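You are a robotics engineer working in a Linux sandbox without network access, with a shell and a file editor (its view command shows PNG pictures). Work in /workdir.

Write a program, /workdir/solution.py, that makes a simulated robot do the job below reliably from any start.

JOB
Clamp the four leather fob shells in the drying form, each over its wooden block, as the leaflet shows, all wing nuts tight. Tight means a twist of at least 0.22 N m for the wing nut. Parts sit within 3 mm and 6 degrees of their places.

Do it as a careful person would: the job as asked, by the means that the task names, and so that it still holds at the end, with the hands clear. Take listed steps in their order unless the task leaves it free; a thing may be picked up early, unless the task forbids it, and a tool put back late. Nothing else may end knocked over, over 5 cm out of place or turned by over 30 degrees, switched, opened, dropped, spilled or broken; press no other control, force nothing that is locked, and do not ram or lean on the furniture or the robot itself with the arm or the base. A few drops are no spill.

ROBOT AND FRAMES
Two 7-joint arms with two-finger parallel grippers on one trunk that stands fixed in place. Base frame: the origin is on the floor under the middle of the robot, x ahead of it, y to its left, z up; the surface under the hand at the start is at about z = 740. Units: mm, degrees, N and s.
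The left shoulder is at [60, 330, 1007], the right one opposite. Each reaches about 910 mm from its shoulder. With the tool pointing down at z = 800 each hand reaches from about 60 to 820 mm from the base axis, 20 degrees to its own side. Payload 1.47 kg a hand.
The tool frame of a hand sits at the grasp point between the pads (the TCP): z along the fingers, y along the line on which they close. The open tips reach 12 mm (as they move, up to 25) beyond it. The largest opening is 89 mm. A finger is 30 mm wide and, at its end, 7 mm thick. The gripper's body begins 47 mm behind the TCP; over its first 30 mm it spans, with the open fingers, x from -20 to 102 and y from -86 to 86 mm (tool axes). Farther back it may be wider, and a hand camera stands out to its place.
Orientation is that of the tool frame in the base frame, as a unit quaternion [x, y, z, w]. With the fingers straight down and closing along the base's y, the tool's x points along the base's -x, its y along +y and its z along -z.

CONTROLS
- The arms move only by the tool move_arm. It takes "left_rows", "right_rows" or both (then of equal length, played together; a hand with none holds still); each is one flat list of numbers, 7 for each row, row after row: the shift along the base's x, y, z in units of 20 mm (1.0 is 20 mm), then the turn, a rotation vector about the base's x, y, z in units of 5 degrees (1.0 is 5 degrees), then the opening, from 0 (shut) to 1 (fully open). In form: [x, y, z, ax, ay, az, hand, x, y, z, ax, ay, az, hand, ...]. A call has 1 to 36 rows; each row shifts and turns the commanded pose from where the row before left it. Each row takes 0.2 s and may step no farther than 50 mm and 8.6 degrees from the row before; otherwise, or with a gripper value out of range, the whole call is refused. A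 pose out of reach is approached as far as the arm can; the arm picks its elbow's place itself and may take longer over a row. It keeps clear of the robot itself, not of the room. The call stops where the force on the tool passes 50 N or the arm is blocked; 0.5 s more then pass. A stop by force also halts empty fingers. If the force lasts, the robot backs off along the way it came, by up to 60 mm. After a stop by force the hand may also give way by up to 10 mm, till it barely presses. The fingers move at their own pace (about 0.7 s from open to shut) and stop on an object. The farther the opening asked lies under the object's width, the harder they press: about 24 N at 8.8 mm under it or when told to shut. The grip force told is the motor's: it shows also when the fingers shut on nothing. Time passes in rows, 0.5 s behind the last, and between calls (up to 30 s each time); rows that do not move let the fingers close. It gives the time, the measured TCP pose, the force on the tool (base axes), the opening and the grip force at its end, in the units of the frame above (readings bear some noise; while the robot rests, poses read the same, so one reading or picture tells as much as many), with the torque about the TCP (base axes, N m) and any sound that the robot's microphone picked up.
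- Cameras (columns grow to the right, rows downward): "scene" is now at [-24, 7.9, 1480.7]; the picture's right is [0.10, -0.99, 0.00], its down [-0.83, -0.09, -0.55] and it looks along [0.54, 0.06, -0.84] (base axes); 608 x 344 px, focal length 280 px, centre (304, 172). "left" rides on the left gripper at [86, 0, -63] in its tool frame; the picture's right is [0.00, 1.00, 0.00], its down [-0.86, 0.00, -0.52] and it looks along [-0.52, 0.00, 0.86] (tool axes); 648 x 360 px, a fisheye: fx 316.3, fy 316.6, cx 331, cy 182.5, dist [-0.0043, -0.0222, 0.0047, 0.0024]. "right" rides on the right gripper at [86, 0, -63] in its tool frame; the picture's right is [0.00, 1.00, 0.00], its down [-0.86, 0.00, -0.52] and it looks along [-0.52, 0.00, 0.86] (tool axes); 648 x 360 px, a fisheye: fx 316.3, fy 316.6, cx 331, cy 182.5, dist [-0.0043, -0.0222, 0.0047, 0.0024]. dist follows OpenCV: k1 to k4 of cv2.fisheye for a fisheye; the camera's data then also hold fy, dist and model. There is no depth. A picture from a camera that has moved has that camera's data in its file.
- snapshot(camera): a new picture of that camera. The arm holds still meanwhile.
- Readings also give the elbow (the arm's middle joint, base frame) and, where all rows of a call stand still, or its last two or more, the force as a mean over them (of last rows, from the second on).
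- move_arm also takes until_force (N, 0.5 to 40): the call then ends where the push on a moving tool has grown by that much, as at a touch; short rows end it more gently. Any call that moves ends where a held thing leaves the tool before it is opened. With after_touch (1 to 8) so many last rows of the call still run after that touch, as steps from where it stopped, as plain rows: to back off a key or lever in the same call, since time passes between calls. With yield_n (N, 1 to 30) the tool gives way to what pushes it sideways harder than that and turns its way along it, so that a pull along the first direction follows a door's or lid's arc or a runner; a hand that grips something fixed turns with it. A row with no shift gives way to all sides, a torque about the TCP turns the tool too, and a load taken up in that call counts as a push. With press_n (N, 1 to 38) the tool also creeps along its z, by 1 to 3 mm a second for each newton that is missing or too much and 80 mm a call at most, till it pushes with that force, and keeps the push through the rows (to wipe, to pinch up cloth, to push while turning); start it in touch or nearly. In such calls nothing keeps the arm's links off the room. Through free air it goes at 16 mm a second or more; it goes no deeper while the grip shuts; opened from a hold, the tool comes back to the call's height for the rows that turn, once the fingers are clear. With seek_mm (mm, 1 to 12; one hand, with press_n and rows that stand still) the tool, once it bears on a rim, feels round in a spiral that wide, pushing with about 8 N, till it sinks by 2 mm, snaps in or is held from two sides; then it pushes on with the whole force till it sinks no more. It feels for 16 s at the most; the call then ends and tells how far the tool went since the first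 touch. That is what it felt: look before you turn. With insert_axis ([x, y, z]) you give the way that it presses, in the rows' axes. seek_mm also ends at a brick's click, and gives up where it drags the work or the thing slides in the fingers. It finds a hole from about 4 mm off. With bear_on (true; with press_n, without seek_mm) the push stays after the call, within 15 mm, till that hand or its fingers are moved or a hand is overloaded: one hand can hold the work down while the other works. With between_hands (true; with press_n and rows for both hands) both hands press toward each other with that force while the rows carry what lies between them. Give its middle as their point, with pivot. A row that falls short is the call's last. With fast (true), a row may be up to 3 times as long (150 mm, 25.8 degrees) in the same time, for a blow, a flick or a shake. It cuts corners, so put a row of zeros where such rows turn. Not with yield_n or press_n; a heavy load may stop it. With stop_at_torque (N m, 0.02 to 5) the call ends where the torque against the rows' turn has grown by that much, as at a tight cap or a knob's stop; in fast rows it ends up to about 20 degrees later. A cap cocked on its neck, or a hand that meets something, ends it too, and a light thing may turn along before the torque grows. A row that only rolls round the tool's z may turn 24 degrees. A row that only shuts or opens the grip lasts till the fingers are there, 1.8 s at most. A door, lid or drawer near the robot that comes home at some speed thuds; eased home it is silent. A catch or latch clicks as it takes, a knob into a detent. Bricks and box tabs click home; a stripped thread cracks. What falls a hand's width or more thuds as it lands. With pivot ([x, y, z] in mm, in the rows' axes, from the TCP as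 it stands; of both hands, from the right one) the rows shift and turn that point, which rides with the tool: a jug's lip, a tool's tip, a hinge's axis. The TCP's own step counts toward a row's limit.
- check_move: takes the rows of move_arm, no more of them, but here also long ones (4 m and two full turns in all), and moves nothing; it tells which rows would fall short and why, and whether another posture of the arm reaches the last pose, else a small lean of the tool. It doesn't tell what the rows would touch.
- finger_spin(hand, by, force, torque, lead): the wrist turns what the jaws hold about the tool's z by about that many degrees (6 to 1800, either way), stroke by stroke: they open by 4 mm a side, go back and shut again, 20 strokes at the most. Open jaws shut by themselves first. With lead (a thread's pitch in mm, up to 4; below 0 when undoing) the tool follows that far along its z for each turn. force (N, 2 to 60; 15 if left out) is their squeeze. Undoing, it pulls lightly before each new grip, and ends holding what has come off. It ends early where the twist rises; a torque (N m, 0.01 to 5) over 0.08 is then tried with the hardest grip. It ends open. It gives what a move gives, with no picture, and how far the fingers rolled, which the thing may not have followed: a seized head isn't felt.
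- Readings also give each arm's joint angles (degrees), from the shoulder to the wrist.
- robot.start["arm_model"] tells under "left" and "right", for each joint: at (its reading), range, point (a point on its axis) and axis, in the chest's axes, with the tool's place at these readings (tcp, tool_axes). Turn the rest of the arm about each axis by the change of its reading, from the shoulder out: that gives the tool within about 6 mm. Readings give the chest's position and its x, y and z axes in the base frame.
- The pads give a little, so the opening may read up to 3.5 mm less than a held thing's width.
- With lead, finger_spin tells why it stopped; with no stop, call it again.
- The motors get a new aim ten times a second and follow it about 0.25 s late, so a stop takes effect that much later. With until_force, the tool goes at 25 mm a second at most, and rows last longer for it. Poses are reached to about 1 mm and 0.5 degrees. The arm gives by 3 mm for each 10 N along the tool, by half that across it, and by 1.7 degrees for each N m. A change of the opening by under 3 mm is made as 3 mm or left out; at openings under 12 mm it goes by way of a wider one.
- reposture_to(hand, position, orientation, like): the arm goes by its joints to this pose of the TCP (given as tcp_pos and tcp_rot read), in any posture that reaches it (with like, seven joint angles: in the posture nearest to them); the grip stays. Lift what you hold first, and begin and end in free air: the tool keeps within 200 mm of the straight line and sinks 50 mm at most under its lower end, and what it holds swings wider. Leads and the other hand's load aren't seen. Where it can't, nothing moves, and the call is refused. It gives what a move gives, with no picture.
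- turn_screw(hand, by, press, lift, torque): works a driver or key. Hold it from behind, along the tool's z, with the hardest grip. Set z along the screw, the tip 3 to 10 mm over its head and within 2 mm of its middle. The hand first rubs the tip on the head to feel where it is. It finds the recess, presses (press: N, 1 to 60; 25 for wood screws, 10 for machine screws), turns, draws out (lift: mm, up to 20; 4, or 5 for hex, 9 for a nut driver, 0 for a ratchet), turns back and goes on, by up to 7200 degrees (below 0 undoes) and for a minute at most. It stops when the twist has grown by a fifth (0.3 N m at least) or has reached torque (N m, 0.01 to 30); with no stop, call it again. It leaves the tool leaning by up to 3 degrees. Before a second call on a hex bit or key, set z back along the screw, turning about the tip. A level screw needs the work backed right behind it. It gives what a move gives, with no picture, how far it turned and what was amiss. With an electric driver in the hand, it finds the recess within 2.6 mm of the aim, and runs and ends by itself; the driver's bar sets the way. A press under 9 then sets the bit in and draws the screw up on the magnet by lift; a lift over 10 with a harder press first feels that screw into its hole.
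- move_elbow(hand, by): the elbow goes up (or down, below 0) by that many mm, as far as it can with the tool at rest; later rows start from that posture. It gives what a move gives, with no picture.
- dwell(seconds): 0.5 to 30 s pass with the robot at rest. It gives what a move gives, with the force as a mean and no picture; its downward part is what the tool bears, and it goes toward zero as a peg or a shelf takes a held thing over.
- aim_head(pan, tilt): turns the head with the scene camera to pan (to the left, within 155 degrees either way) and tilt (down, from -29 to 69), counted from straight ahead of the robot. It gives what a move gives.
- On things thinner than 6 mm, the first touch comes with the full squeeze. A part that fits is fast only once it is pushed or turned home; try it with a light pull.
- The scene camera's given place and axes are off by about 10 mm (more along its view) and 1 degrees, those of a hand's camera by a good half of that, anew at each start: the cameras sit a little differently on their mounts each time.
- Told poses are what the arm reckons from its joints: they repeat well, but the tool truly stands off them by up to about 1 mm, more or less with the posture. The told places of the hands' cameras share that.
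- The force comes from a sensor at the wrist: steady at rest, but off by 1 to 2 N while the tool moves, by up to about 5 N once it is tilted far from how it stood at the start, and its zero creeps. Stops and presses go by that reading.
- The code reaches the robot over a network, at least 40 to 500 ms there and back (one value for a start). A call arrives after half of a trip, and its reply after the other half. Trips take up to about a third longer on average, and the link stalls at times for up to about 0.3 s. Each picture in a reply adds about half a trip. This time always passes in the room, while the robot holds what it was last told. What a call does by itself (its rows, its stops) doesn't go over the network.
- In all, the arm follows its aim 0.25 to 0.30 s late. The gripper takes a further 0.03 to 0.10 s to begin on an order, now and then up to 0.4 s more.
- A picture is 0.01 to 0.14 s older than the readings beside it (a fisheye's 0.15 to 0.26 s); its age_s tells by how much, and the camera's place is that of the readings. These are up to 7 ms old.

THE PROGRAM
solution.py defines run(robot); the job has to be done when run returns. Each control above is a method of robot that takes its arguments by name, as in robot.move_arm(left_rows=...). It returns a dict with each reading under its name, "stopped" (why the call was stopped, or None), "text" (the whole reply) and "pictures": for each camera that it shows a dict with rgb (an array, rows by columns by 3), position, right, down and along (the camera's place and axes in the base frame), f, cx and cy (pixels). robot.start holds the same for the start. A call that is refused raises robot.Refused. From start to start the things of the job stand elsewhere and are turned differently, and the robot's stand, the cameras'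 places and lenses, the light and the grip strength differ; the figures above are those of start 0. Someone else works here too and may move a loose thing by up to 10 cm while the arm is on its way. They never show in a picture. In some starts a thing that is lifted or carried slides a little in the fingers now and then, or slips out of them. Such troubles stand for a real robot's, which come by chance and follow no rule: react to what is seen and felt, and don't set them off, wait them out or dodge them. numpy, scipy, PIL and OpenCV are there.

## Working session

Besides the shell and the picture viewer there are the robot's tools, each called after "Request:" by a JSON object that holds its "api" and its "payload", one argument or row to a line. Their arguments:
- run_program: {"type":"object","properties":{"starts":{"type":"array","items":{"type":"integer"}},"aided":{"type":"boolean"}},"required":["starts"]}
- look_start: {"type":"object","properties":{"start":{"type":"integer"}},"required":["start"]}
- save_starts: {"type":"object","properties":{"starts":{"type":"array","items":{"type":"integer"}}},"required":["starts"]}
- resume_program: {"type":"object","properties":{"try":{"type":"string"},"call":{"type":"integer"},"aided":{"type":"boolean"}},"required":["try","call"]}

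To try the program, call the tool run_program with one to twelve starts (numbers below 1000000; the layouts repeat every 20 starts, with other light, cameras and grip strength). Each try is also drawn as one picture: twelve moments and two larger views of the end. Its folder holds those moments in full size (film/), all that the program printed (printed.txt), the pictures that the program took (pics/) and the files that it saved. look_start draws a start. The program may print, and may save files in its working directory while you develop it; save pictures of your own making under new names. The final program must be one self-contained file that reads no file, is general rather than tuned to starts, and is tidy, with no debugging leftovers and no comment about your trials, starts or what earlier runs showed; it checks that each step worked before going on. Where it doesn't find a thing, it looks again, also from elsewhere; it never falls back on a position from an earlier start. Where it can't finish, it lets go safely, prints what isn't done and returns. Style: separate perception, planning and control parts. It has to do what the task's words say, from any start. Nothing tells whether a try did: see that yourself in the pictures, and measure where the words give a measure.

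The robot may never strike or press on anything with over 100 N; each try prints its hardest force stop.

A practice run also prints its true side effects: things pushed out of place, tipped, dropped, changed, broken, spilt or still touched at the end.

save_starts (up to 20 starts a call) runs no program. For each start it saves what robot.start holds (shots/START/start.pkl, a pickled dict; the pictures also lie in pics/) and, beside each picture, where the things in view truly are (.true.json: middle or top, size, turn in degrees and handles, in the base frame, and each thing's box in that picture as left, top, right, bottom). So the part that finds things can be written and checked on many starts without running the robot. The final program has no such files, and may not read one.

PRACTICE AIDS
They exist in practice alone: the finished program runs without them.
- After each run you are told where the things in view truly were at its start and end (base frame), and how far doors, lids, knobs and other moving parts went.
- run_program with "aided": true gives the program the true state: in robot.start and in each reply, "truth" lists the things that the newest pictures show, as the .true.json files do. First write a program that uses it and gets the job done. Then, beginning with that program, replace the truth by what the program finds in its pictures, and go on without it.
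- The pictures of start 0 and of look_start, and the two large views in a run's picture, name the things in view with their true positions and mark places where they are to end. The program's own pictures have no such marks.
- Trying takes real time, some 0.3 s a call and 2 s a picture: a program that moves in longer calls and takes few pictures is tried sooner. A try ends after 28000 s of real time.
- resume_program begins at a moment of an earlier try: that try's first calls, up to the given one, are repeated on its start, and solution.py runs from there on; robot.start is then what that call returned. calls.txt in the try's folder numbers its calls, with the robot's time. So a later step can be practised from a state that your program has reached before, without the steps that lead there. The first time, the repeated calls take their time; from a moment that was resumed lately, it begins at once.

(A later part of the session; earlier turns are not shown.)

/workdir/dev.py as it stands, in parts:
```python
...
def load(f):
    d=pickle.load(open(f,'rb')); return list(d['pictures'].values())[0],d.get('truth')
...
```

```bash
cd /workdir && cat src/c_perception.py
```

```text
# ======================================================================================
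# Perception: shapes are found by colour, then laid onto the edges in the pictures
# ======================================================================================

CAMERA_MOUNT = pose((86.1, 0, -63), turn(Y, -31.15) @ turn(Z, 90))

# Spreads of a guessed pose: x, y, z in mm, turns about them in degrees.
LOOSE = (10, 10, 5, 8, 8, 15)
LEVEL = (20, 20, 1, 0.01, 0.01, 6)


def blur(image, sigma):
    return cv2.GaussianBlur(image, (0, 0), sigma)


def sample(image, pixels):
    pixels = pixels.astype(np.float32)
    return cv2.remap(image, pixels[..., 0], pixels[..., 1], cv2.INTER_LINEAR, borderMode=cv2.BORDER_REPLICATE)


def fill_hull(image, pixels, value):
    cv2.fillConvexPoly(image, cv2.convexHull(np.round(pixels).astype(np.int32)), value)


def round_kernel(size):
    return cv2.getStructuringElement(cv2.MORPH_ELLIPSE, (size, size))


class Grid:
    """A level map whose columns run along x and whose rows run along y."""

    def __init__(self, low, high, cell):
        self.low, self.cell = np.array(low[:2], float), cell
        self.columns, self.rows = ((np.array(high[:2]) - self.low) / cell + 1).astype(int)

    def pixels(self, points):
        return (np.asarray(points)[..., :2] - self.low) / self.cell

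    def places(self, pixels):
        return np.asarray(pixels) * self.cell + self.low

    def all_places(self, z):
        places = self.places(np.dstack(np.meshgrid(np.arange(self.columns), np.arange(self.rows))))
        return np.dstack([places, np.full(places.shape[:2], z)])


class Optics:
    """What is learnt about one camera: how it sits on its mount, and how it shows the mat."""

    def __init__(self):
        self.correction = np.eye(4)
        self.mat_samples = []

    def mat_colour(self, tones):
        """The mat's colour as this camera shows it, over all its pictures that have much mat in them."""
        brightness, red, yellow = tones.reshape(-1, 3)[::7].T
        green = (yellow - red > 0.2) & (red < -0.03) & (brightness > np.log(40))
        if green.mean() > 0.12:
            self.mat_samples.append((np.median(red[green]), np.median(yellow[green])))
        return np.median(self.mat_samples, axis=0) if self.mat_samples else np.array([-0.13, 0.24])


class View:
    """One picture with its camera. The gap of the fingers is given for a hand's camera."""

    def __init__(self, picture, optics, gap=None):
        axes = np.column_stack([picture["right"], picture["down"], picture["along"]])
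        self.told = pose(picture["position"], Rotation.from_matrix(axes).as_matrix())
        self.tool = self.told @ inverse(CAMERA_MOUNT)
        self.optics, self.gap = optics, gap
        self.focal = np.array([picture["f"], picture.get("fy", picture["f"])])
        self.centre = np.array([picture["cx"], picture["cy"]])
        self.fisheye = picture["dist"] if picture.get("model") == "fisheye" else None
        self.rgb = blur(picture["rgb"].astype(np.float32), 0.7)
        self.size = np.array(self.rgb.shape[1::-1])
        logs = np.log(blur(self.rgb, 0.7) + 4)
        self.tones = np.dstack([logs[..., 1], logs[..., 0] - logs[..., 1], logs[..., 1] - logs[..., 2]])
        self.tones[..., 1:] -= optics.mat_colour(self.tones)

    @property
    def camera(self):
        return self.told @ self.optics.correction

    @property
    def eye(self):
        return self.camera[:3, 3]

    def project(self, points, camera=None):
        camera = self.camera if camera is None else camera
        seen = (np.asarray(points) - camera[:3, 3]) @ camera[:3, :3]
        if self.fisheye is None:
            return seen[..., :2] / np.maximum(seen[..., 2:], 1) * self.focal + self.centre
        radius = np.linalg.norm(seen[..., :2], axis=-1, keepdims=True) + 1e-9
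        angle = np.arctan2(radius, seen[..., 2:])
        bent = angle * np.polyval(np.r_[self.fisheye[::-1], 1], np.minimum(angle, 1.4) ** 2)
        return seen[..., :2] * bent / radius * self.focal + self.centre

    def on_level(self, pixels, z):
        """Where the lines of sight through these pixels meet the level z."""
        plane = (np.asarray(pixels, float) - self.centre) / self.focal
        bent = np.linalg.norm(plane, axis=-1, keepdims=True) + 1e-9
        angle = np.arctan(bent)
        if self.fisheye is not None:
            for _ in range(8):
                angle = bent / np.polyval(np.r_[self.fisheye[::-1], 1], angle ** 2)
        rays = np.concatenate([plane * np.sin(angle) / bent, np.cos(angle)], -1) @ self.camera[:3, :3].T
        return self.eye + rays * (z - self.eye[2]) / np.minimum(rays[..., 2:], -1e-3)

    def hidden(self, covers=()):
        """Mask of what the picture's border, the fingers and the covers (shape, pose) hide."""
        mask = np.ones(self.size[::-1], np.uint8)
        mask[1:-1, 1:-1] = 0
        bodies = [carry(T, body) for shape, T in covers for body in shape.bodies]
        if self.gap is not None:
            bodies += [carry(self.tool, body) for body in finger_bodies(round(self.gap))]
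            columns, rows = np.meshgrid(np.arange(self.size[0]), np.arange(self.size[1]))
            mask[np.hypot(columns - self.centre[0], rows - self.centre[1]) > self.focal[0]] = 1
        for body in bodies:
            fill_hull(mask, self.project(body), 1)
        return cv2.dilate(mask, round_kernel(7)).astype(np.float32)

    def from_above(self, grid, z, covers=()):
        """The tones of the level z on a grid, and where they are known."""
        pixels = self.project(grid.all_places(z))
        return sample(self.tones, pixels), sample(self.hidden(covers), pixels) < 0.5


class Overhead:
    """A view redrawn as from straight above its camera, true to scale on the level z."""

    def __init__(self, view, grid, z, covers):
        self.eye, self.grid, self.z = view.eye, grid, z
        self.tones, self.known = view.from_above(grid, z, covers)
        scaled = self.tones * np.float32((1, 3, 2))
        dx, dy = (cv2.Sobel(scaled, -1, i, 1 - i) / 8 for i in (1, 0))
        across = [np.linalg.norm(dx * np.cos(a) + dy * np.sin(a), axis=2) for a in np.arange(8) * np.pi / 8]
        edges = [np.tanh(np.maximum(across[k] - across[k - 4], 0) / 0.05).astype(np.float32) for k in range(8)]
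        self.edges = np.array([np.where(self.known, blur(cv2.dilate(edge, round_kernel(3)), 0.7), np.float32(0.25))
                               for edge in edges])

    def project(self, points):
        return self.grid.pixels(self.eye + (points - self.eye) * (self.z - self.eye[2]) / (points - self.eye)[..., 2:])

    def likeness(self, colour, radius):
        """How much of the colour there is near each cell, from 0 to 1."""
        like = np.exp(-0.5 * np.square((self.tones[..., 1:] - colour) / 0.09).sum(2)) * self.known
        size = radius / self.grid.cell
        return cv2.dilate(blur(like.astype(np.float32), size / 5), round_kernel(int(size / 3) * 2 + 1))


def edge_normals(corners):
    sides = np.roll(corners, -1, 0) - corners
    return unit(np.c_[sides[:, 1], -sides[:, 0]])


def contour(shape, T, view, step=3.0):
    """The shape's edges as the view would show them: points of the shape, normals in the picture, styles."""
    hulls = []
    for body in shape.drawn:
        pixels = view.project(carry(T, body))
        order = cv2.convexHull(pixels.astype(np.float32), returnPoints=False)[:, 0]
        hulls.append((body[order], pixels[order]))
    rows, from_top = [], (view.eye - T[:3, 3]) @ T[:3, 2] > 0
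    for body, (points, corners) in zip(shape.drawn, hulls):
        lengths = np.linalg.norm(np.roll(corners, -1, 0) - corners, axis=1)
        run = np.r_[0, np.cumsum(lengths)]
        along = np.arange(step / 2, run[-1], step)
        side = np.searchsorted(run, along) - 1
        share = ((along - run[side]) / lengths[side])[:, None]
        between = points[side] + share * (np.roll(points, -1, 0) - points)[side]
        pixels = corners[side] + share * (np.roll(corners, -1, 0) - corners)[side]
        outside = np.ones(len(side), bool)
        for _, other in hulls:
            if other is not corners:
                normals = edge_normals(other)
                outside &= (pixels @ normals.T - (other * normals).sum(1)).max(1) > 1
        shown = outside | (body is shape.dome and from_top)
        rows.append(np.c_[between, edge_normals(corners)[side], np.where(outside, OUTLINE, SHADE)][shown])
    marks = shape.marks[unit(view.eye - carry(T, shape.marks[:, :3])) @ T[:3, 2] * shape.marks[:, 6] > 0.3]
    places, outward = carry(T, marks[:, :3]), marks[:, 3:6] @ T[:3, :3].T
    tangents = view.project(places + 0.1 * np.cross(T[:3, 2], outward)) - view.project(places)
    rows.append(np.c_[marks[:, :3], unit(np.c_[-tangents[:, 1], tangents[:, 0]]) * marks[:, 6:7], marks[:, 7]])
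    rows = np.vstack(rows)
    return rows[:, :3], rows[:, 3:5], rows[:, 5].astype(int)


class Edges:
    """For each visible point of a shape's contour, the best edge of the picture within `reach` pixels."""

    def __init__(self, shape, T, view, hidden, reach):
        points, normals, styles = contour(shape, T, view)
        pixels = view.project(carry(T, points))
        visible = sample(hidden, pixels[:, None])[:, 0] < 0.5 if len(points) else np.zeros(0, bool)
        self.view, self.total = view, len(points)
        self.points, self.normals, self.styles = points[visible], normals[visible], styles[visible]
        self.found, self.strength = pixels[visible], np.zeros(visible.sum())
        if visible.any():
            self._search(reach)

    def _search(self, reach):
        offsets = np.arange(-reach - 2.5, reach + 2.51, 0.5)
        colours = sample(self.view.rgb, self.found[:, None] + offsets[:, None] * self.normals[:, None])
        colours /= colours.mean(1, keepdims=True) + 12
        change = colours[:, 6:-2] - colours[:, 2:-6]
        brighter = change.mean(2)
        hue = np.hypot(change[..., 0] - change[..., 1], 0.7 * (change[..., 1] - change[..., 2]))
        groove = ((colours[:, 8:] + colours[:, :-8]) / 2 - colours[:, 4:-4]).mean(2)
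        response = np.choose(self.styles[:, None], [np.hypot(brighter, 3 * hue), -brighter, 2 * groove,
                                                    brighter, (colours[:, 8:] - colours[:, :-8]).mean(2)])
        offsets = offsets[4:-4]
        peak = (response[:, 1:-1] >= response[:, :-2]) & (response[:, 1:-1] > response[:, 2:])
        merit = np.where(peak, response[:, 1:-1], 0) * np.exp(-0.5 * (offsets[1:-1] / reach) ** 2)
        best, index = merit.argmax(1) + 1, np.arange(len(merit))
        before, top, after = (response[index, best + k] for k in (-1, 0, 1))
        fine = np.clip((after - before) / (2 * np.maximum(2 * top - before - after, 1e-6)), -1, 1)
        self.found = self.found + (offsets[best] + 0.5 * fine)[:, None] * self.normals
        self.strength = np.where(merit.max(1) > 0, np.clip((top - 0.025) / 0.1, 0, 1), 0)

    def misses(self, T, camera=None):
        return ((self.view.project(carry(T, self.points), camera) - self.found) * self.normals).sum(1)

    def agreement(self, T):
        return np.sqrt(self.strength) * np.exp(-0.5 * (self.misses(T) / np.where(self.styles == SHADE, 2, 1)) ** 2)


def robust_step(misses, weights, offset, spread, softness):
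    """Gauss-Newton step for misses(step), drawn toward -offset with the given spread."""
    step, probe = np.zeros(len(offset)), 0.02
    start = misses(step)
    slopes = np.column_stack([(misses(probe * axis) - start) / probe for axis in np.eye(len(step))])
    prior = np.diag(1 / np.square(np.asarray(spread, float)))
    for _ in range(6):
        weighted = slopes.T * weights / (1 + ((start + slopes @ step) / softness) ** 2)
        step = -np.linalg.solve(weighted @ slopes + prior, weighted @ start + prior @ offset)
    return step


class Sighting:
    """A fitted pose, with the shares of its outer and inner contour that lie on edges of the pictures."""

    def __init__(self, shape, T, quality=0.0, detail=0.0, visible=0.0):
        self.shape, self.pose, self.quality, self.detail, self.visible = shape, T, quality, detail, visible

    @property
    def centre(self):
        return self.shape.centre(self.pose)

    @property
    def merit(self):
        return self.quality * (0.6 + 0.4 * self.detail) * min(self.visible + 0.4, 1)


def fit(shape, guess, views, spread, reaches=(6, 4, 2, 2), covers=(), axes=np.eye(3), start=None):
    """Lay the shape onto the views. The spread of the guess is given along `axes`."""
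    both_axes = np.kron(np.eye(2), axes)
    hidden = [view.hidden(covers) for view in views]
    T = guess if start is None else start
    for reach in reaches:
        edges = [Edges(shape, T, view, mask, reach) for view, mask in zip(views, hidden)]
        weights = np.concatenate([e.strength * np.where(e.styles == SHADE, 0.15, 1) for e in edges])
        step = robust_step(lambda s: np.concatenate([e.misses(nudged(T, both_axes @ s)) for e in edges]),
                           weights, both_axes.T @ difference(T, guess), spread, max(reach / 3, 0.7))
        T = nudged(T, both_axes @ step)
    agreements = [e.agreement(T) for e in edges]
    outer = [a[e.styles < HOLE] for a, e in zip(agreements, edges)]
    inner = np.concatenate([a[e.styles >= HOLE] for a, e in zip(agreements, edges)])
    return Sighting(shape, T, min((a.mean() for a in outer if len(a) >= 10), default=0.0),
                    inner.mean() if len(inner) >= 10 else 0.8, max(len(e.points) / max(e.total, 1) for e in edges))


def search(shape, sides, view, middle, span, covers=(), count=16, yaws=None):
    """Rough poses, best first, in which the shape may rest on one of the sides within the span round the middle."""
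    z, tile = middle[2] + min(shape.middle[2], 7), 64
    cell = 1.4 * (view.eye[2] - z) / view.focal[0]
    margin, tiles = int(2.2 * shape.radius / cell + 8), int(2 * span / cell / tile + 1)
    half = (tiles * tile / 2 + margin) * cell
    grid = Grid(np.subtract(middle, half), np.add(middle, half), cell)
    top = Overhead(view, grid, z, covers)
    likeness = top.likeness(shape.colour, shape.radius)
    windows = np.lib.stride_tricks.sliding_window_view(top.edges, (tile, tile), axis=(1, 2))
    yaw_step = np.clip(np.degrees(4 * cell / shape.radius), 3, 20)
    rests = [shape.resting(turn(Z, yaw) @ swing(side, -Z), middle[2]) for side in sides
             for yaw in np.arange(*(yaws or (0, 360 if any(side[:2]) else shape.period)), yaw_step)]
    best, which = np.zeros(likeness.shape, np.float32), np.zeros(likeness.shape, int)
    for corner in margin + tile * np.array(list(np.ndindex(tiles, tiles))):
        area = np.s_[corner[1]:corner[1] + tile, corner[0]:corner[0] + tile]
        if likeness[area].max() < 0.3:
            continue
        scores = []
        for rest in rests:
            T = shifted(rest, (*grid.places(corner + tile // 2), 0))
            points, normals, _ = contour(shape, T, top, step=2.0)
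            keep = slice(None, None, len(points) // 120 + 1)
            starts = np.round(top.project(carry(T, points[keep]))).astype(int) - tile // 2
            columns, rows = np.clip(starts, 0, np.array(windows.shape[2:0:-1]) - 1).T
            direction = np.round(np.arctan2(normals[keep, 1], normals[keep, 0]) / (np.pi / 8)).astype(int) % 8
            scores.append(windows[direction, rows, columns].mean(0))
        best[area], which[area] = np.max(scores, 0) * np.minimum(likeness[area] / 0.4, 1), np.argmax(scores, 0)
    found = []
    while len(found) < count and best.max() > 0.3:
        row, column = np.unravel_index(best.argmax(), best.shape)
        found.append(shifted(rests[which[row, column]], (*grid.places((column, row)), 0)))
        cv2.circle(best, (int(column), int(row)), int(0.2 * shape.radius / cell + 2), 0, -1)
    return found


def colour_share(shape, T, view, covers=()):
    """How much of the picture within the shape's outline has the shape's colour."""
    mask = np.zeros(view.size[::-1], np.uint8)
    for body in shape.bodies:
        fill_hull(mask, view.project(carry(T, body)), 1)
    inside = (cv2.erode(mask, round_kernel(3)) > 0) & (view.hidden(covers) < 0.5)
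    if not inside.any():
        return 0.0
    offsets = view.tones[inside][:, 1:] - shape.colour
    return np.mean(np.linalg.norm(offsets, axis=1) < (0.3 if shape is WASHER else 0.14))


def overlap(a, b):
    """Whether two sightings cannot both be true."""
    if (a.shape is FRAME) != (b.shape is FRAME):
        return False
    return norm((a.centre - b.centre)[:2]) < 0.55 * (a.shape.radius + b.shape.radius)


def distinct(sightings):
    """The best of each group of sightings that overlap."""
    kept = []
    for sighting in sorted(sightings, key=lambda s: -s.merit):
        if not any(overlap(sighting, other) for other in kept):
            kept.append(sighting)
    return kept


def spot(shapes, view, middle, span, covers=(), any_side=True):
    """The loose parts that a view shows within the span round the middle, which also gives their level."""
    found = []
    for shape in shapes:
        sides = shape.usual_sides + (shape.other_sides if any_side else ())
        for T in search(shape, sides, view, middle, span, covers):
            sighting = fit(shape, T, [view], LOOSE, (4, 3, 2, 2), covers)
            if sighting.merit > 0.45 and colour_share(shape, sighting.pose, view, covers) > 0.45:
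                found.append(sighting)
    return distinct(found)


def find_large(shape, view, middle, span, covers=(), yaws=None, spread=LEVEL):
    """The base, the frame or the leaflet in a view, or None."""
    guesses = search(shape, shape.usual_sides, view, middle, span, covers, yaws=yaws)
    found = [fit(shape, T, [view], spread, (8, 5, 3, 2), covers) for T in guesses]
    found = [s for s in found if s.merit > 0.4 and colour_share(shape, s.pose, view, covers) > 0.45]
    return max(found, key=lambda s: s.merit, default=None)


def turned_over(shape, T):
    about_middle = pose(shape.middle, turn(X, 180)) @ pose(-shape.middle)
    return T @ about_middle


def identify(part, views, covers=()):
    """The part's pose from close views, or None if it isn't there. Other ways of lying are tried too."""
    shape = part.shape

    def best_of(guesses):
        found = [fit(shape, T, views, LOOSE, (10, 6, 4, 2, 2), covers) for T in guesses]
        return max(found, key=lambda s: s.merit + 0.03 * (tilt(s.pose) < 35))

    best = best_of([part.pose])
    if best.merit < 0.8:
        foot = (*part.centre[:2], shape.bottom(part.pose))
        sides = shape.usual_sides + shape.other_sides
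        best = best_of([best.pose] + search(shape, sides, views[-1], foot, 30, covers, count=6))
    if (0, 0, 1) in shape.other_sides:
        best = best_of([best.pose, turned_over(shape, best.pose)])
    if best.merit < 0.5 or colour_share(shape, best.pose, views[-1], covers) < 0.45:
        return None
    if shape is WASHER and tilt(best.pose) > 90:
        best.pose = turned_over(shape, best.pose)
    return best


def fit_held(shape, grip, view):
    """The held part in the tool frame, given as `grip` before it may have slid or swung between the pads."""
    guess, axes = view.tool @ grip, view.tool[:3, :3]
    best = fit(shape, guess, [view], (1, 1.5, 2, 1.5, 4, 3), axes=axes)
    if best.merit < 0.75:
        pads = pose((0, 0, fingertip(view.gap) - 5))
        for swung, slid in itertools.product((0, -12, 12, -25, 25), (0, 4, 9)):
            seed = view.tool @ pads @ pose((0, 0, slid), turn(Y, swung)) @ inverse(pads) @ grip
            other = fit(shape, seed, [view], (3, 1.5, 3, 1.5, 6, 3), axes=axes)
            if other.merit > best.merit + 0.05:
                best = other
    best.pose = inverse(view.tool) @ best.pose
    return best


def calibrate(views, seen, guess, height_spread):
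    """Fit the camera's place on its mount, and the frame's pose, to views in which the frame was `seen`."""
    optics, T = views[0].optics, guess
    edges = [Edges(FRAME, FRAME.twin_nearest(S, T), view, view.hidden(), 3) for view, S in zip(views, seen)]
    for number, softness in enumerate((20, 6, 2, 1, 0.7, 0.7)):
        if number >= 3:
            edges = [Edges(FRAME, T, view, view.hidden(), 3) for view in views]

        def misses(step):
            correction = nudged(optics.correction, step[6:])
            return np.concatenate([e.misses(nudged(T, step[:6]), e.view.told @ correction) for e in edges])

        offset = np.r_[difference(T, guess), difference(optics.correction, np.eye(4))]
        spread = (30, 30, height_spread, 0.005, 0.005, 10, 5, 5, 5, 0.6, 0.6, 0.6)
        step = robust_step(misses, np.concatenate([e.strength for e in edges]), offset, spread, softness)
        T, optics.correction = nudged(T, step[:6]), nudged(optics.correction, step[6:])
    return Sighting(FRAME, T, min(e.agreement(T).mean() for e in edges if len(e.points)), 1.0, 1.0)


BOARD_HEIGHT, UNKNOWN_HEIGHT = 7.0, 30.0


def ground_heights(view, grid, table, covers=()):
    """How high the ground may be over the table, told by its colour, and where the view shows it."""
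    tones, known = view.from_above(grid, table, covers)
    tones = blur(tones, 1.0)
    lit = tones[..., 0] > np.log(20)
    mat = lit & (np.linalg.norm(tones[..., 1:] - MAT, axis=2) < 0.09)
    board = lit & (np.linalg.norm(tones[..., 1:] - WOOD, axis=2) < 0.16)
    heights = np.select([mat, board], [0, BOARD_HEIGHT], UNKNOWN_HEIGHT).astype(np.float32)
    thin_seams_removed = cv2.morphologyEx(heights, cv2.MORPH_OPEN, round_kernel(5))
    return np.maximum(thin_seams_removed, np.minimum(heights, BOARD_HEIGHT)), known


def table_corners(view, grid, table):
    """The corners of the rectangle round the mat."""
    heights, known = ground_heights(view, grid, table)
    mat = cv2.morphologyEx(((heights == 0) & known).astype(np.uint8), cv2.MORPH_OPEN, round_kernel(9))
    _, labels, stats, _ = cv2.connectedComponentsWithStats(mat)
    areas = stats[1:, cv2.CC_STAT_AREA]
    large = np.isin(labels, 1 + np.flatnonzero(areas > 0.05 * areas.max(initial=0)))
    if not large.any():
        return None
    return grid.places(cv2.boxPoints(cv2.minAreaRect(cv2.findNonZero(large.astype(np.uint8)))))
```

```bash
cd /workdir && cat x/proto.py && ls x && cat mk.sh build.py lib.py t20.py t21.py
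```

```text
import pickle, time
np.set_printoptions(precision=2,suppress=True,linewidth=200)
SHOULDER={'left':np.array([60,330,1007.]),'right':np.array([60,-330,1007.])}
def hand_pose(place,facing):
    return pose(place,turn(Z,facing)@np.diag([1.,-1,-1]))
def facing_of(T): return azimuth(T[:3,0])
class Arm:
    count=0
    def __init__(s,robot,side):
        s.robot,s.side=robot,side; s.optics=Optics(); s.bias=np.zeros(6); s.read(robot.start); s.opening=s.gap/88.8 if s.gap>85 else 0.
        s.opening=min(s.opening,1)
    def read(s,r):
        k=s.side+'_'; s.reply=r
        s.reading=pose(r[k+'tcp_pos'],Rotation.from_quat(r[k+'tcp_rot']).as_matrix())
        s.gap=r[k+'finger_gap']; s.force=np.array(r[k+'ft_force']); s.torque=np.array(r[k+'ft_torque']); s.joints=np.array(r[k+'joint angles'])
    @property
    def pose(s): return nudged(s.reading,s.bias)
    def call(s,c,**a):
        r=getattr(s.robot,c)(**a); s.read(r); return r
    def state(s,tag=''):
        print(f"[{s.reply['time_s']:.1f}] {s.side} {tag} p",s.pose[:3,3],'face %.1f'%facing_of(s.pose),'gap',s.gap,'grip',s.reply[s.side+'_grip_force'],'F',s.force,'T',s.torque,'q7',s.joints[6],s.reply['stopped'],s.reply.get('sound',''))
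    def steps(s,steps,**o):
        for i in range(0,len(steps),36):
            rows=[float(v) for st in steps[i:i+36] for v in (*(st[:3]/20),*(st[3:]/5),s.opening)]
            r=s.call('move_arm',**{s.side+'_rows':rows},**o)
            if r['stopped']: break
        return r
    def rel(s,T): return wrap(facing_of(T)-azimuth(T[:3,3]-SHOULDER[s.side]))
    def move(s,T,step=40,**o):
        d=difference(T,s.pose); n=int(max(norm(d[:3])/step,norm(d[3:])/8)+1)
        return s.steps([d/n]*n,**o)
    def shift(s,v,step=40,**o): return s.move(shifted(s.pose,np.array(v,float)),step,**o)
    def travel(s,T,height):
        A=s.pose; path=[A]
        up=A.copy(); up[2,3]=max(height,A[2,3]); over=T.copy(); over[2,3]=max(height,T[2,3])
        def line(A,B):
            d=difference(B,A); n=int(max(norm(d[:3])/45,norm(d[3:])/8)+1)
            return [nudged(A,d*(i+1)/n) for i in range(n)]
        path+=line(A,up)
        a0=azimuth(A[:3,3]-SHOULDER[s.side]); a1=azimuth(T[:3,3]-SHOULDER[s.side])
        r0=s.rel(A); 
        q=s.joints[6]*(1 if s.side=='left' else -1); r0=q+wrap(r0-q)
        total=s.rel(T)-r0+wrap(a1-a0)
        lean=to_rotvec(over[:3,:3]@(turn(Z,total)@up[:3,:3]).T)
        n=int(max(norm(over[:3,3]-up[:3,3])/45,(abs(total)+norm(lean))/8)+1)
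        for i in range(1,n+1):
            f=i/n; path.append(pose(up[:3,3]*(1-f)+over[:3,3]*f,from_rotvec(lean*f)@turn(Z,total*f)@up[:3,:3]))
        path+=line(over,T)
        return s.steps([difference(b,a) for a,b in zip(path,path[1:])])
    def grip(s,width):
        s.opening=float(np.clip(width/88.8,0,1)); return s.steps([np.zeros(6)])
    def look(s,name=None):
        r=s.robot.snapshot(camera=s.side); v=View(r['pictures'][s.side],s.optics,s.gap); s.truth=r.get('truth')
        s.bias=difference(v.tool,s.reading)
        if name:
            r=dict(r); r['gap']=s.gap; r['correction']=s.optics.correction
            pickle.dump(r,open(name+'.pkl','wb')); cv2.imwrite(name+'.png',r['pictures'][s.side]['rgb'][:,:,::-1])
        return v
def aim_camera(target,facing,dist,lean=0):
    R=hand_pose((0,0,0),facing)[:3,:3]@turn(Y,lean)
    C=pose((0,0,0),R)@CAMERA_MOUNT
    return pose(np.array(target)-C[:3,2]*dist-C[:3,3],R)
def things(truth,name): return [t for t in truth if t['name']==name]
def calib(arm,frame):
    c=frame[:3,3]; az=azimuth(c-SHOULDER[arm.side]); V=[]
    for rel,lean,d in ((130,15,250),(60,0,230),(-20,25,230),(-110,10,240)):
        if arm.side=='right': rel=-rel
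        rel=-rel
        arm.travel(aim_camera(c,az+rel,d,lean),900); arm.state('cal'); V.append(arm.look())
    s=calibrate(V,FRAME,frame); print('calib',s.pose[:3,3],azimuth(s.pose[:3,0]),s.quality,difference(arm.optics.correction,np.eye(4)).tolist())
    return s
def show(tag,s): print(tag,s.shape.name,s.pose[:3,3],'yaw %.2f tilt %.2f q %.2f vis %.2f holes %.2f'%(azimuth(s.pose[:3,0]),tilt(s.pose),s.quality,s.visible,s.holes))
def truth_pose(shape,c,yaw,tl=0):
    T=level_pose(0,0,0,yaw); return shifted(T,np.array(c,float)-shape.centre(T))
def examine(arm,shape,T,facing,name,spread=LOOSE,d=170):
    c=shape.centre(T); V=[]
    for k,f in enumerate((facing+(50 if arm.rel(hand_pose(c,facing))<0 else -50),facing)):
        arm.travel(aim_camera(c,f,d),860); V.append(arm.look(f'{name}_e{k}'))
    s=fit(shape,T,V,spread,(12,8,5,3,2,2)); show('examined',s); return s
def take(arm,s,G,width,name):
    T=s.pose@G
    arm.grip(width+14); arm.move(shifted(T,-T[:3,2]*30)); arm.move(shifted(T,-T[:3,2]*8)); arm.move(T,4,until_force=6); arm.state('down')
    arm.grip(0); arm.state('grip'); H=inverse(arm.pose)@s.pose; arm.shift((0,0,60)); arm.state('lift')
    v=arm.look(name+'_held'); h=fit(s.shape,v.tool@H,[v],(2,2,2,4,4,6)); show('held',h); H2=inverse(v.tool)@h.pose; print('H change',difference(H2,H)); return H2
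def put(arm,shape,H,b,local,above,name,free_yaw=None,covers=(),ref=None):
    ref=ref or BASE
    def tool_for(b,dz):
        T=b@shifted(local,(0,0,dz))
        if free_yaw is not None:
            A=hand_pose((0,0,0),free_yaw); Rn=swing((A@H)[:3,2],Z)@A[:3,:3]; return pose(T[:3,3]-Rn@H[:3,3],Rn)
        return T@inverse(H)
    arm.travel(tool_for(b,above+3),880); arm.state('over')
    for i in range(2):
        v=arm.look(f'{name}_p{i}'); h=fit(shape,v.tool@H,[v],(1,1,1,2,2,2)); show('held',h); H=inverse(v.tool)@h.pose
        bb=fit(ref,b,[v],(3,3,.3,.01,.01,1),covers=[(shape,h.pose)]+[(s,b@T) for s,T in covers]); show('base',bb); b=bb.pose
        print('err',difference(inverse(b)@h.pose,local))
        arm.move(tool_for(b,above))
    arm.move(tool_for(b,-3),3,until_force=5); arm.state('touch'); print('at',difference(inverse(b)@arm.pose@H,local))
    v=arm.look(name+'_in'); h=fit(shape,v.tool@H,[v],(1,1,1,2,2,2)); print('seen at',difference(inverse(b)@h.pose,local))
    arm.grip(arm.gap+9); arm.state('open'); arm.shift((0,0,60)); v=arm.look(name+'_done')
    s=fit(shape,b@local,[v],(2,2,2,3,3,3)); print('after',difference(inverse(b)@s.pose,local),s.quality)
    return b
e4.py
e5.py
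e6.py
e7.py
e8.py
e9.py
proto.py
#!/bin/bash
python3 build.py src/a_geometry.py src/b_shapes.py src/c_perception.py x/proto.py "$@"
import sys
open('solution.py','w').write('\n'.join(open(f).read() for f in sys.argv[1:]))
import pickle,json,glob,os,sys,time
for f in sorted(glob.glob('/workdir/src/[a-f]_*.py')): exec(compile(open(f).read(),f,'exec'))
def loadp(f):
    d=pickle.load(open(f,'rb')); return list(d['pictures'].values())[0]
def save(n,im): cv2.imwrite('/workdir/v/'+n+'.png',np.ascontiguousarray(im[...,::-1]) if im.ndim==3 else im)
def draw(view,items,sc=1.5,mask=False,im=None):
    im=np.clip(view.rgb,0,255).astype(np.uint8) if im is None else im
    im=cv2.resize((255*(im/255.)**.8).astype(np.uint8),None,fx=sc,fy=sc,interpolation=cv2.INTER_CUBIC)
    if mask:
        m=cv2.resize(view.hidden(),None,fx=sc,fy=sc)>.5; im[cv2.Canny(m.astype(np.uint8)*255,50,100)>0]=(255,0,0)
    for sh,T in items:
        P,n,K=contour(sh,T,view); uv=view.project(carry(T,P))
        for u in uv:
            x,y=np.round((u+.5)*sc-.5).astype(int)
            if 0<=x<im.shape[1] and 0<=y<im.shape[0]: im[y,x]=(0,255,255)
    return im
np.set_printoptions(precision=2,suppress=True,linewidth=200)
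def truth_of(s):
    T={}
    for f in glob.glob(f'/workdir/shots/{s}/pics/*.true.json'):
        d=json.load(open(f))
        for t in (d if isinstance(d,list) else d['things']): T[(t['name'],tuple(t['centre']))]=t
    return list(T.values())
def load_view(f,optics):
    d=pickle.load(open(f,'rb')); p=list(d['pictures'].values())[0]
    if 'correction' in d and np.abs(d['correction']-np.eye(4)).max()>0: optics.correction=d['correction']
    return View(p,optics,d.get('gap'))
def views_of(s,side,names):
    o=Optics(); return [load_view(f'/workdir/runs/009_start{s}/{side}_{n}.pkl',o) for n in names]
from lib import *
SHOULDER={'left':np.array([60,330,1007.]),'right':np.array([60,-330,1007.])}
def posture(side,tool):
    along=tool[:3,2]; point=tool[:3,3]-247*along-SHOULDER[side]; offset=unit(point*(1,1,0))
    for _ in range(5):
        wrist=point-76*offset; stretch=norm(wrist); out=unit(wrist*(1,1,0))
        at_wrist=np.degrees(np.arccos(np.clip((351.2**2+stretch**2-297.7**2)/(2*351.2*stretch),-1,1)))
        slope=np.radians(90-angle_between(wrist,Z)-at_wrist-12.75)
        forearm=out*np.cos(slope)+Z*np.sin(slope); offset=unit(forearm-along*(forearm@along))
    return stretch,angle_between(forearm,along),-azimuth(tool[:3,:3].T@offset),wrist+SHOULDER[side]
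for f in sorted(glob.glob('runs/009_start2[35]/*_*.pkl')):
    d=pickle.load(open(f,'rb')); side=os.path.basename(f).split('_')[0]
    T=pose(d[side+'_tcp_pos'],Rotation.from_quat(d[side+'_tcp_rot']).as_matrix())
    print(f[-20:],np.array(posture(side,T)[:3]),d[side+'_joint angles'])
from lib import *
def tr(s):
    t=pickle.load(open(f'v/truth{s}.pk','rb')); return list(t.values()) if isinstance(t,dict) else t
ims=[]; grid=Grid((-90,-1200),(1500,1200),3.)
for s in range(21,33):
    v=load_view(f'runs/009_start{s}/scene.pkl',Optics()); v.gap=None; t0=time.time()
    f=find_large(FRAME,v,(500,0,740),450); cov=[(FRAME,f.pose)]
    b=find_large(BASE,v,(500,0,740),450,cov); cov+=[(BASE,b.pose)]
    l=find_large(LEAFLET,v,(800,0,740),400,cov,yaws=(-40,41),spread=(25,25,3,.1,1,6))
    B=BASE.twin_nearest(b.pose,level_pose(0,0,0,-90)); t=[x for x in tr(s) if x['name']=='drying form base'][0]
    print(s,'%.2f %.2f'%(f.merit,b.merit),b.centre[:2]-t['centre'][:2],l and ('%.2f'%l.merit,(inverse(B)@l.pose)[:3,3].round(),round(azimuth((inverse(B)@l.pose)[:3,0]))),[round(colour_share(x.shape,x.pose,v),2) for x in(f,b,l) if x],'t %.1f'%(time.time()-t0))
    v0=View(pickle.load(open(f'shots/{s-20}/start.pkl','rb'))['pictures']['scene'],Optics())
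    c0=table_corners(v0,grid,740); c=table_corners(v,grid,740); h,k=ground_heights(v,grid,740)
    im=cv2.cvtColor((h*8*k).astype(np.uint8),cv2.COLOR_GRAY2RGB); im[~k]=(0,0,90)
    cv2.polylines(im,[grid.pixels(c).astype(np.int32)],True,(255,0,0),2); cv2.polylines(im,[grid.pixels(c0).astype(np.int32)],True,(0,255,0),2)
    ims.append(cv2.resize(im.transpose(1,0,2)[::-1,::-1],None,fx=.52,fy=.52,interpolation=cv2.INTER_AREA))
save('m',np.vstack([np.hstack(ims[i:i+4]) for i in range(0,12,4)]))
```

```bash
cd /workdir && ls runs && cat solution.py | sed -n '/^def run/,$p' | head -120; ls runs/009_start21 runs/010* | head -80
```

```text
002_start0
003_start0
004_start4
005_start0
006_start0
007_start0
008_start0
009_start21
009_start22
009_start23
009_start24
009_start25
009_start26
009_start27
009_start28
009_start29
009_start30
009_start31
009_start32
010_start2
def run(robot):
    R=Arm(robot,'right'); L=Arm(robot,'left'); print(robot.start['chest position'])
    for a,az in((R,-10),(L,25)):
        sg=1 if a.side=='right' else -1
        T=hp(SHOULDER[a.side]*(1,1,0)+400*heading_vector(az)+(0,0,980),az)
        r=a.call('reposture_to',hand=a.side,position=T[:3,3].tolist(),orientation=Rotation.from_matrix(T[:3,:3]).as_quat().tolist(),like=[sg*az,-15,0,110,0,60,0]); a.state('park'); print(a.joints,r[a.side+'_elbow'])
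    def chk(a,T):
        d=difference(T,a.pose); 
        tw=wrap(azimuth(T[:3,1])+90-azimuth(T[:3,3]-SHOULDER[a.side]))+azimuth(T[:3,3]-SHOULDER[a.side])-facing_of(a.pose)
        M=pose(T[:3,3],turn(Z,tw)@a.pose[:3,:3]); rows=[]
        mid=np.array([420,T[1,3],900.])
        rows+=[*((mid-a.pose[:3,3])/20),0,0,tw/5,.5]
        rows+=[*((T[:3,3]+(0,0,60)-mid)/20),*(difference(T,M)[3:]/5),.5]
        rows+=[0,0,-3,0,0,0,.5]
        r=robot.check_move(**{a.side+'_rows':[float(x) for x in rows]})
        return r['text'] if 'short' in r['text'] else 'ok'
    print(robot.check_move(left_rows=[0,0,-1,0,0,0,.5]))
    for y in (330,200,50):
      for f in (0,-90,90,180):
        out=[]
        for x in (290,260,230,200,170):
            if y==330 and f==180: continue
            t=chk(L,hp((x,y,768),f))
            if t!='ok': out.append((x,t[27:150])); break
        print('L',y,f,out)
    for p,tw in (((330,0),0),((330,-100),0),((270,-50),0),((400,-100),50),((400,-100),-50),((500,-450),20),((450,0),0),((350,100),0),((330,0),-50)):
        az=azimuth(np.array(p)-SHOULDER['right'][:2])
        print('R',p,tw,[chk(R,hp((*p,765),az+tw,l))[27:130] for l in(50,70,85)])
    T=hp((400,-80,860),35,70); R.travel(hp((400,-80,900),35),900); R.move(T); R.state('lean'); print(R.joints,R.reply['right_elbow'])
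    r=robot.snapshot(camera='scene'); pickle.dump(dict(r),open('scene.pkl','wb')); cv2.imwrite('scene.png',r['pictures']['scene']['rgb'][:,:,::-1])
    L.travel(hp((420,130,860),-90),900); v=L.look('side')
    L.travel(hp((430,60,900),60,-10),900); v=L.look('side2')
runs/009_start21:
calls.txt
film
film.png
left_base.pkl
left_base.png
left_cal0.pkl
left_cal0.png
left_cal1.pkl
left_cal1.png
left_cal2.pkl
left_cal2.png
left_cal3.pkl
left_cal3.png
left_s0.pkl
left_s0.png
left_s1.pkl
left_s1.png
left_s2.pkl
left_s2.png
pics
printed.txt
right_base.pkl
right_base.png
right_cal0.pkl
right_cal0.png
right_cal1.pkl
right_cal1.png
right_cal2.pkl
right_cal2.png
right_cal3.pkl
right_cal3.png
right_s0.pkl
right_s0.png
right_s1.pkl
right_s1.png
right_s2.pkl
right_s2.png
scene.pkl
scene.png
solution.py

runs/010_start2:
calls.txt
film
film.png
pics
printed.txt
scene.pkl
scene.png
side.pkl
side.png
side2.pkl
side2.png
solution.py
```

View /workdir/start0/pics/000_scene.png

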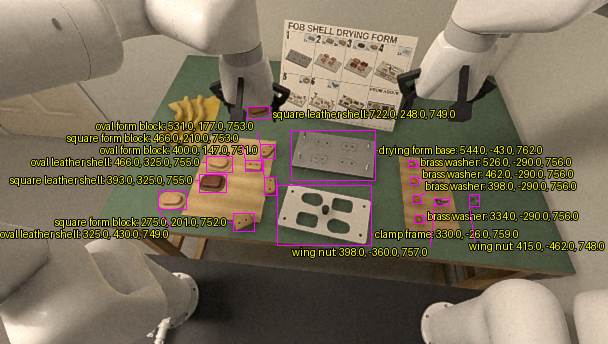

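```bash
cd /workdir && cat x/e8.py | head -90; echo ------; cat x/e7.py | head -80; echo -----; cat x/e6.py | head -70
```

```text
def run(robot):
    t0=time.time(); print('start',t0)
    R=Arm(robot,'right'); L=Arm(robot,'left'); print(L.pose[:3,3],R.pose[:3,3],L.joints,R.joints,robot.start['head pan, tilt'])
    tr=robot.start['truth']; f=things(tr,'clamp frame')[0]; b=things(tr,'drying form base')[0]
    F=level_pose(*f['centre'][:2],740,f['yaw']); c=np.array([*b['centre'][:2],740.])
    for a in (R,L): a.call('move_elbow',hand=a.side,by=100)
    park={'left':hand_pose((250,400,1030),-80),'right':hand_pose((250,-370,1030),80)}
    R.travel(park['right'],1030); R.state('park'); L.travel(park['left'],1030); L.state('park'); print(R.reply['right_elbow'],R.reply['left_elbow'])
    r=robot.snapshot(camera='scene'); pickle.dump(dict(r),open('scene.pkl','wb')); cv2.imwrite('scene.png',r['pictures']['scene']['rgb'][:,:,::-1])
    for a,sg in ((L,1),(R,-1)):
        az=azimuth(F[:3,3]-SHOULDER[a.side]); V=[]
        for k,(rel,lean,d) in enumerate(((-80,10,220),(0,0,200),(70,25,220),(130,5,190))):
            a.travel(aim_camera(F[:3,3]+(0,0,10),az+sg*rel,d,lean),870); V.append(a.look(f'{a.side}_cal{k}'))
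        s=calibrate(V,FRAME,F); print('calib',s.pose[:3,3],azimuth(s.pose[:3,0]),s.quality,difference(a.optics.correction,np.eye(4)))
        a.travel(aim_camera(c+(0,0,16),sg*140,300,15),930); a.state('base'); a.look(f'{a.side}_base')
        for k,dy in enumerate((170,320,470)):
            eye=c+(-50 if sg>0 else -100,sg*dy,320)
            if sg<0: eye[1]=max(eye[1]+30,-420)
            T=hand_pose((0,0,0),sg*90)@pose((0,0,0),turn(Y,18)); T=shifted(T,eye-carry(T,CAMERA_MOUNT[:3,3])) if sg>0 else None
            if sg<0: T=hand_pose((0,0,0),90)@pose((0,0,0),turn(Y,18)); T=shifted(T,eye+(0,60,0)-carry(T,CAMERA_MOUNT[:3,3]))
            a.travel(T,950); a.state('survey'); a.look(f'{a.side}_s{k}')
        a.travel(park[a.side],1000)
    print('end',time.time(),time.time()-t0)
------
def brief(r): print('   >>',' | '.join(l for l in r['text'].split('\n') if not l.startswith(('left_','right_','chest','head','time'))), {k:v for k,v in r.items() if not k.startswith(('left_','right_','chest','head','time','text','truth','pictures'))})
def put2(arm,shape,H,f,k,z,name,face,off):
    local=level_pose(*STUDS[k],z)
    def tool_for(b,dz):
        T=b@shifted(local,(off[0],off[1],dz)); A=hand_pose((0,0,0),face); Rn=swing((A@H)[:3,2],Z)@A[:3,:3]; return pose(T[:3,3]-Rn@H[:3,3],Rn)
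    top=26.5-z
    arm.travel(tool_for(f,top+14),860); v=arm.look(name+'_a')
    h=fit(shape,v.tool@H,[v],(1,1,1,2,2,2)); H=inverse(v.tool)@h.pose
    f=fit(FRAME,f,[v],(3,3,.3,.01,.01,1),covers=[(shape,h.pose)]).pose
    st=fit(Shape('stud',[stud_body(*STUDS[k],17)-(0,0,3)]),f,[v],(1,1,.5,.01,.01,.01),(3,2,2),covers=[(shape,h.pose)]); print('stud vs frame',difference(st.pose,f),st.quality)
    arm.move(tool_for(f,top+3)); arm.look(name+'_b'); print('at',difference(inverse(f)@arm.pose@H,local))
    arm.move(tool_for(f,top-3),3,until_force=2); arm.state('touch'); print('at',difference(inverse(f)@arm.pose@H,local))
    t=time.time(); r=arm.steps([np.zeros(6)]*2,press_n=6,seek_mm=3); brief(r); arm.state('seek'); print('at',difference(inverse(f)@arm.pose@H,local),time.time()-t)
    v=arm.look(name+'_c'); h=fit(shape,v.tool@H,[v],(1,1,1,4,4,2)); print('seen',difference(inverse(f)@h.pose,local))
def run(robot):
    R=Arm(robot,'right'); L=Arm(robot,'left'); L.opening=L.gap/88.8
    R.optics.correction=nudged(np.eye(4),np.array([3.164,1.108,-0.724,0.076,0.084,-0.554]))
    L.travel(hand_pose((330,420,1020),-100),1020)
    f=level_pose(543.8,-41.9,758.9,-94.1)
    for n,(x,k,off) in enumerate(((333.2,2,(1.5,0)),(397.2,0,(0,1.5)))):
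        print('=== washer',n,time.time()%10000)
        s=Sighting(WASHER,level_pose(x,-288.8,754.6,110)); R.travel(hand_pose((x,-288.8,810),110),850); R.look()
        H=take(R,s,hand_pose((0,0,-1.5+fingertip(24)),0),24,f'w{n}')
        put2(R,WASHER,H,f,k,10,f'w{n}',110,off); R.grip(34); R.shift((0,0,50))
    for n,(x,yaw,k,off) in enumerate(((397,82.6,2,(1.5,0)),(461.5,94.6,0,(0,1.5)))):
        print('=== nut',n,time.time()%10000)
        s=Sighting(NUT,level_pose(x,-359,746.5,yaw)); R.travel(hand_pose((x,-359,815),yaw-90),850); R.look()
        H=take(R,s,hand_pose((0,0,10+fingertip(38)),-90),38,f'n{n}')
        put2(R,NUT,H,f,k,21,f'n{n}',150,off)
        print(things(R.truth,'wing nut'),time.time()%10000)
        if n==0:
            for i in range(3):
                r=R.call('finger_spin',hand='right',by=1080,lead=1.25,torque=0.3); brief(r); R.state('spin'); R.look(f'spin{i}'); print(things(R.truth,'wing nut'),time.time()%10000)
                if r['stopped'] or 'twist' in r['text']: break
            R.opening=R.gap/88.8; R.shift((0,0,50))
        else:
            for i in range(2):
                r=R.steps([np.array([0,0,-1.25/16,0,0,-22.5])]*8,stop_at_torque=0.1); brief(r); R.state('stroke'); R.grip(50); R.steps([np.array([0,0,0,0,0,22.5])]*8); R.grip(0); R.state('regrip')
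            R.look('own'); print(things(R.truth,'wing nut'),time.time()%10000)
-----
def run(robot):
    R=Arm(robot,'right'); L=Arm(robot,'left'); L.opening=L.gap/88.8
    R.optics.correction=nudged(np.eye(4),np.array([3.164,1.108,-0.724,0.076,0.084,-0.554]))
    L.travel(hand_pose((330,420,1020),-100),1020)
    R.travel(aim_camera((544,-43,769),140,240,10),930); v=R.look('top'); f=fit(FRAME,level_pose(544,-42,759,-94.2),[v],(5,5,2,.01,.01,5)); show('frame',f); f=f.pose
    STUDDED=Shape('studs',[stud_body(x,y,13)-(0,0,3) for x,y in STUDS])
    s=fit(STUDDED,f,[v],(2,2,1,.01,.01,1),(3,2,2)); show('studs',s)
    for n,(x,k) in enumerate(((334,2),(398,0))):
        print('=== washer',n)
        s=examine(R,WASHER,level_pose(x,-290,754),110,f'w{n}',(20,20,4,3,3,.01))
        s.pose=level_pose(*s.pose[:3,3],110)
        H=take(R,s,hand_pose((0,0,-1.5+fingertip(24)),0),24,f'w{n}')
        f=put(R,WASHER,H,f,level_pose(*STUDS[k],10),19,f'w{n}',110,ref=FRAME)
    print(things(R.truth,'brass washer'))
    for n,(x,yaw,k) in enumerate(((398,82,2),(462,94,0))):
        print('=== nut',n)
        s=examine(R,NUT,level_pose(x,-360,746,yaw),yaw-90,f'n{n}',FLAT)
        H=take(R,s,hand_pose((0,0,10+fingertip(38)),-90),38,f'n{n}')
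        f=put(R,NUT,H,f,level_pose(*STUDS[k],21),8,f'n{n}',140,ref=FRAME)
        print(things(R.truth,'wing nut'))
```

```bash
cd /workdir && python3 mont.py v/m.png 3 1.0 runs/009_start25/scene.png runs/009_start27/scene.png runs/009_start22/scene.png runs/009_start25/right_s0.png runs/009_start25/right_s1.png runs/009_start27/right_s1.png runs/009_start25/left_s0.png runs/009_start25/left_s1.png runs/009_start22/left_s1.png; cat mont.py; python3 -c "
import json;d=json.load(open('shots/0/pics/000_scene.true.json'));print(json.dumps(d)[:1800])"; ls shots/0/pics
```

```text
import sys
from PIL import Image
out=sys.argv[1]; cols=int(sys.argv[2]); sc=float(sys.argv[3]); fs=sys.argv[4:]
ims=[Image.open(f).convert('RGB') for f in fs]
w=int(max(i.width for i in ims)*sc); h=int(max(i.height for i in ims)*sc)
W=Image.new('RGB',(w*cols,h*((len(ims)+cols-1)//cols)))
for k,i in enumerate(ims): W.paste(i.resize((int(i.width*sc),int(i.height*sc)),Image.LANCZOS),((k%cols)*w,(k//cols)*h))
W.save(out)
{"time_s": 0.0, "things": [{"name": "drying form base", "centre": [544.0, -43.0, 762.0], "size": [260.0, 150.0, 45.0], "yaw": -95.0, "tilt": 0, "foot_top_z": [740.0, 785.0], "box": [291, 130, 375, 180]}, {"name": "oval form block", "centre": [400.0, 147.0, 751.0], "size": [56.0, 34.0, 14.0], "yaw": 6.0, "tilt": 14, "foot_top_z": [740.0, 763.0], "box": [264, 177, 276, 195]}, {"name": "square form block", "centre": [275.0, 201.0, 752.0], "size": [52.0, 33.0, 14.0], "yaw": 122.0, "tilt": 12, "foot_top_z": [739.0, 765.0], "box": [233, 213, 254, 231]}, {"name": "square form block", "centre": [466.0, 210.0, 753.0], "size": [52.0, 33.0, 14.0], "yaw": -88.0, "tilt": 0, "foot_top_z": [746.0, 760.0], "box": [245, 160, 263, 171]}, {"name": "oval form block", "centre": [531.0, 177.0, 753.0], "size":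 [56.0, 34.0, 14.0], "yaw": -36.0, "tilt": 0, "foot_top_z": [746.0, 760.0], "box": [260, 144, 275, 158]}, {"name": "oval leather shell", "centre": [466.0, 325.0, 755.0], "size": [81.0, 59.0, 17.0], "yaw": 90.0, "tilt": 0, "foot_top_z": [746.0, 763.0], "box": [206, 156, 232, 172]}, {"name": "square leather shell", "centre": [722.0, 248.0, 749.0], "size": [77.0, 58.0, 17.0], "yaw": 117.0, "tilt": 0, "foot_top_z": [740.0, 757.0], "box": [247, 106, 269, 118]}, {"name": "square leather shell", "centre": [393.0, 325.0, 755.0], "size": [77.0, 58.0, 17.0], "yaw": -90.0, "tilt": 0, "foot_top_z": [746.0, 763.0], "box": [199, 174, 226, 192]}, {"name": "oval leather shell", "centre": [325.0, 430.0, 749.0], "size": [81.0, 59.0, 17.0], "yaw": -92.0, "tilt": 0, "foot_top_z": [740.0, 757.0], "box": [158, 191, 186, 209]}, {"name": "clamp frame", "centre": [330.0, -26.0, 759.0], "size": [250.0, 135.0, 38.0], "yaw": -97.0, "tilt": 0, "foot_top_z": [740.0, 778.0], "box": [277, 185, 371, 245]}, {"name": "bra
000_left.json
000_left.png
000_left.true.json
000_right.json
000_right.png
000_right.true.json
000_scene.json
000_scene.png
000_scene.true.json
```

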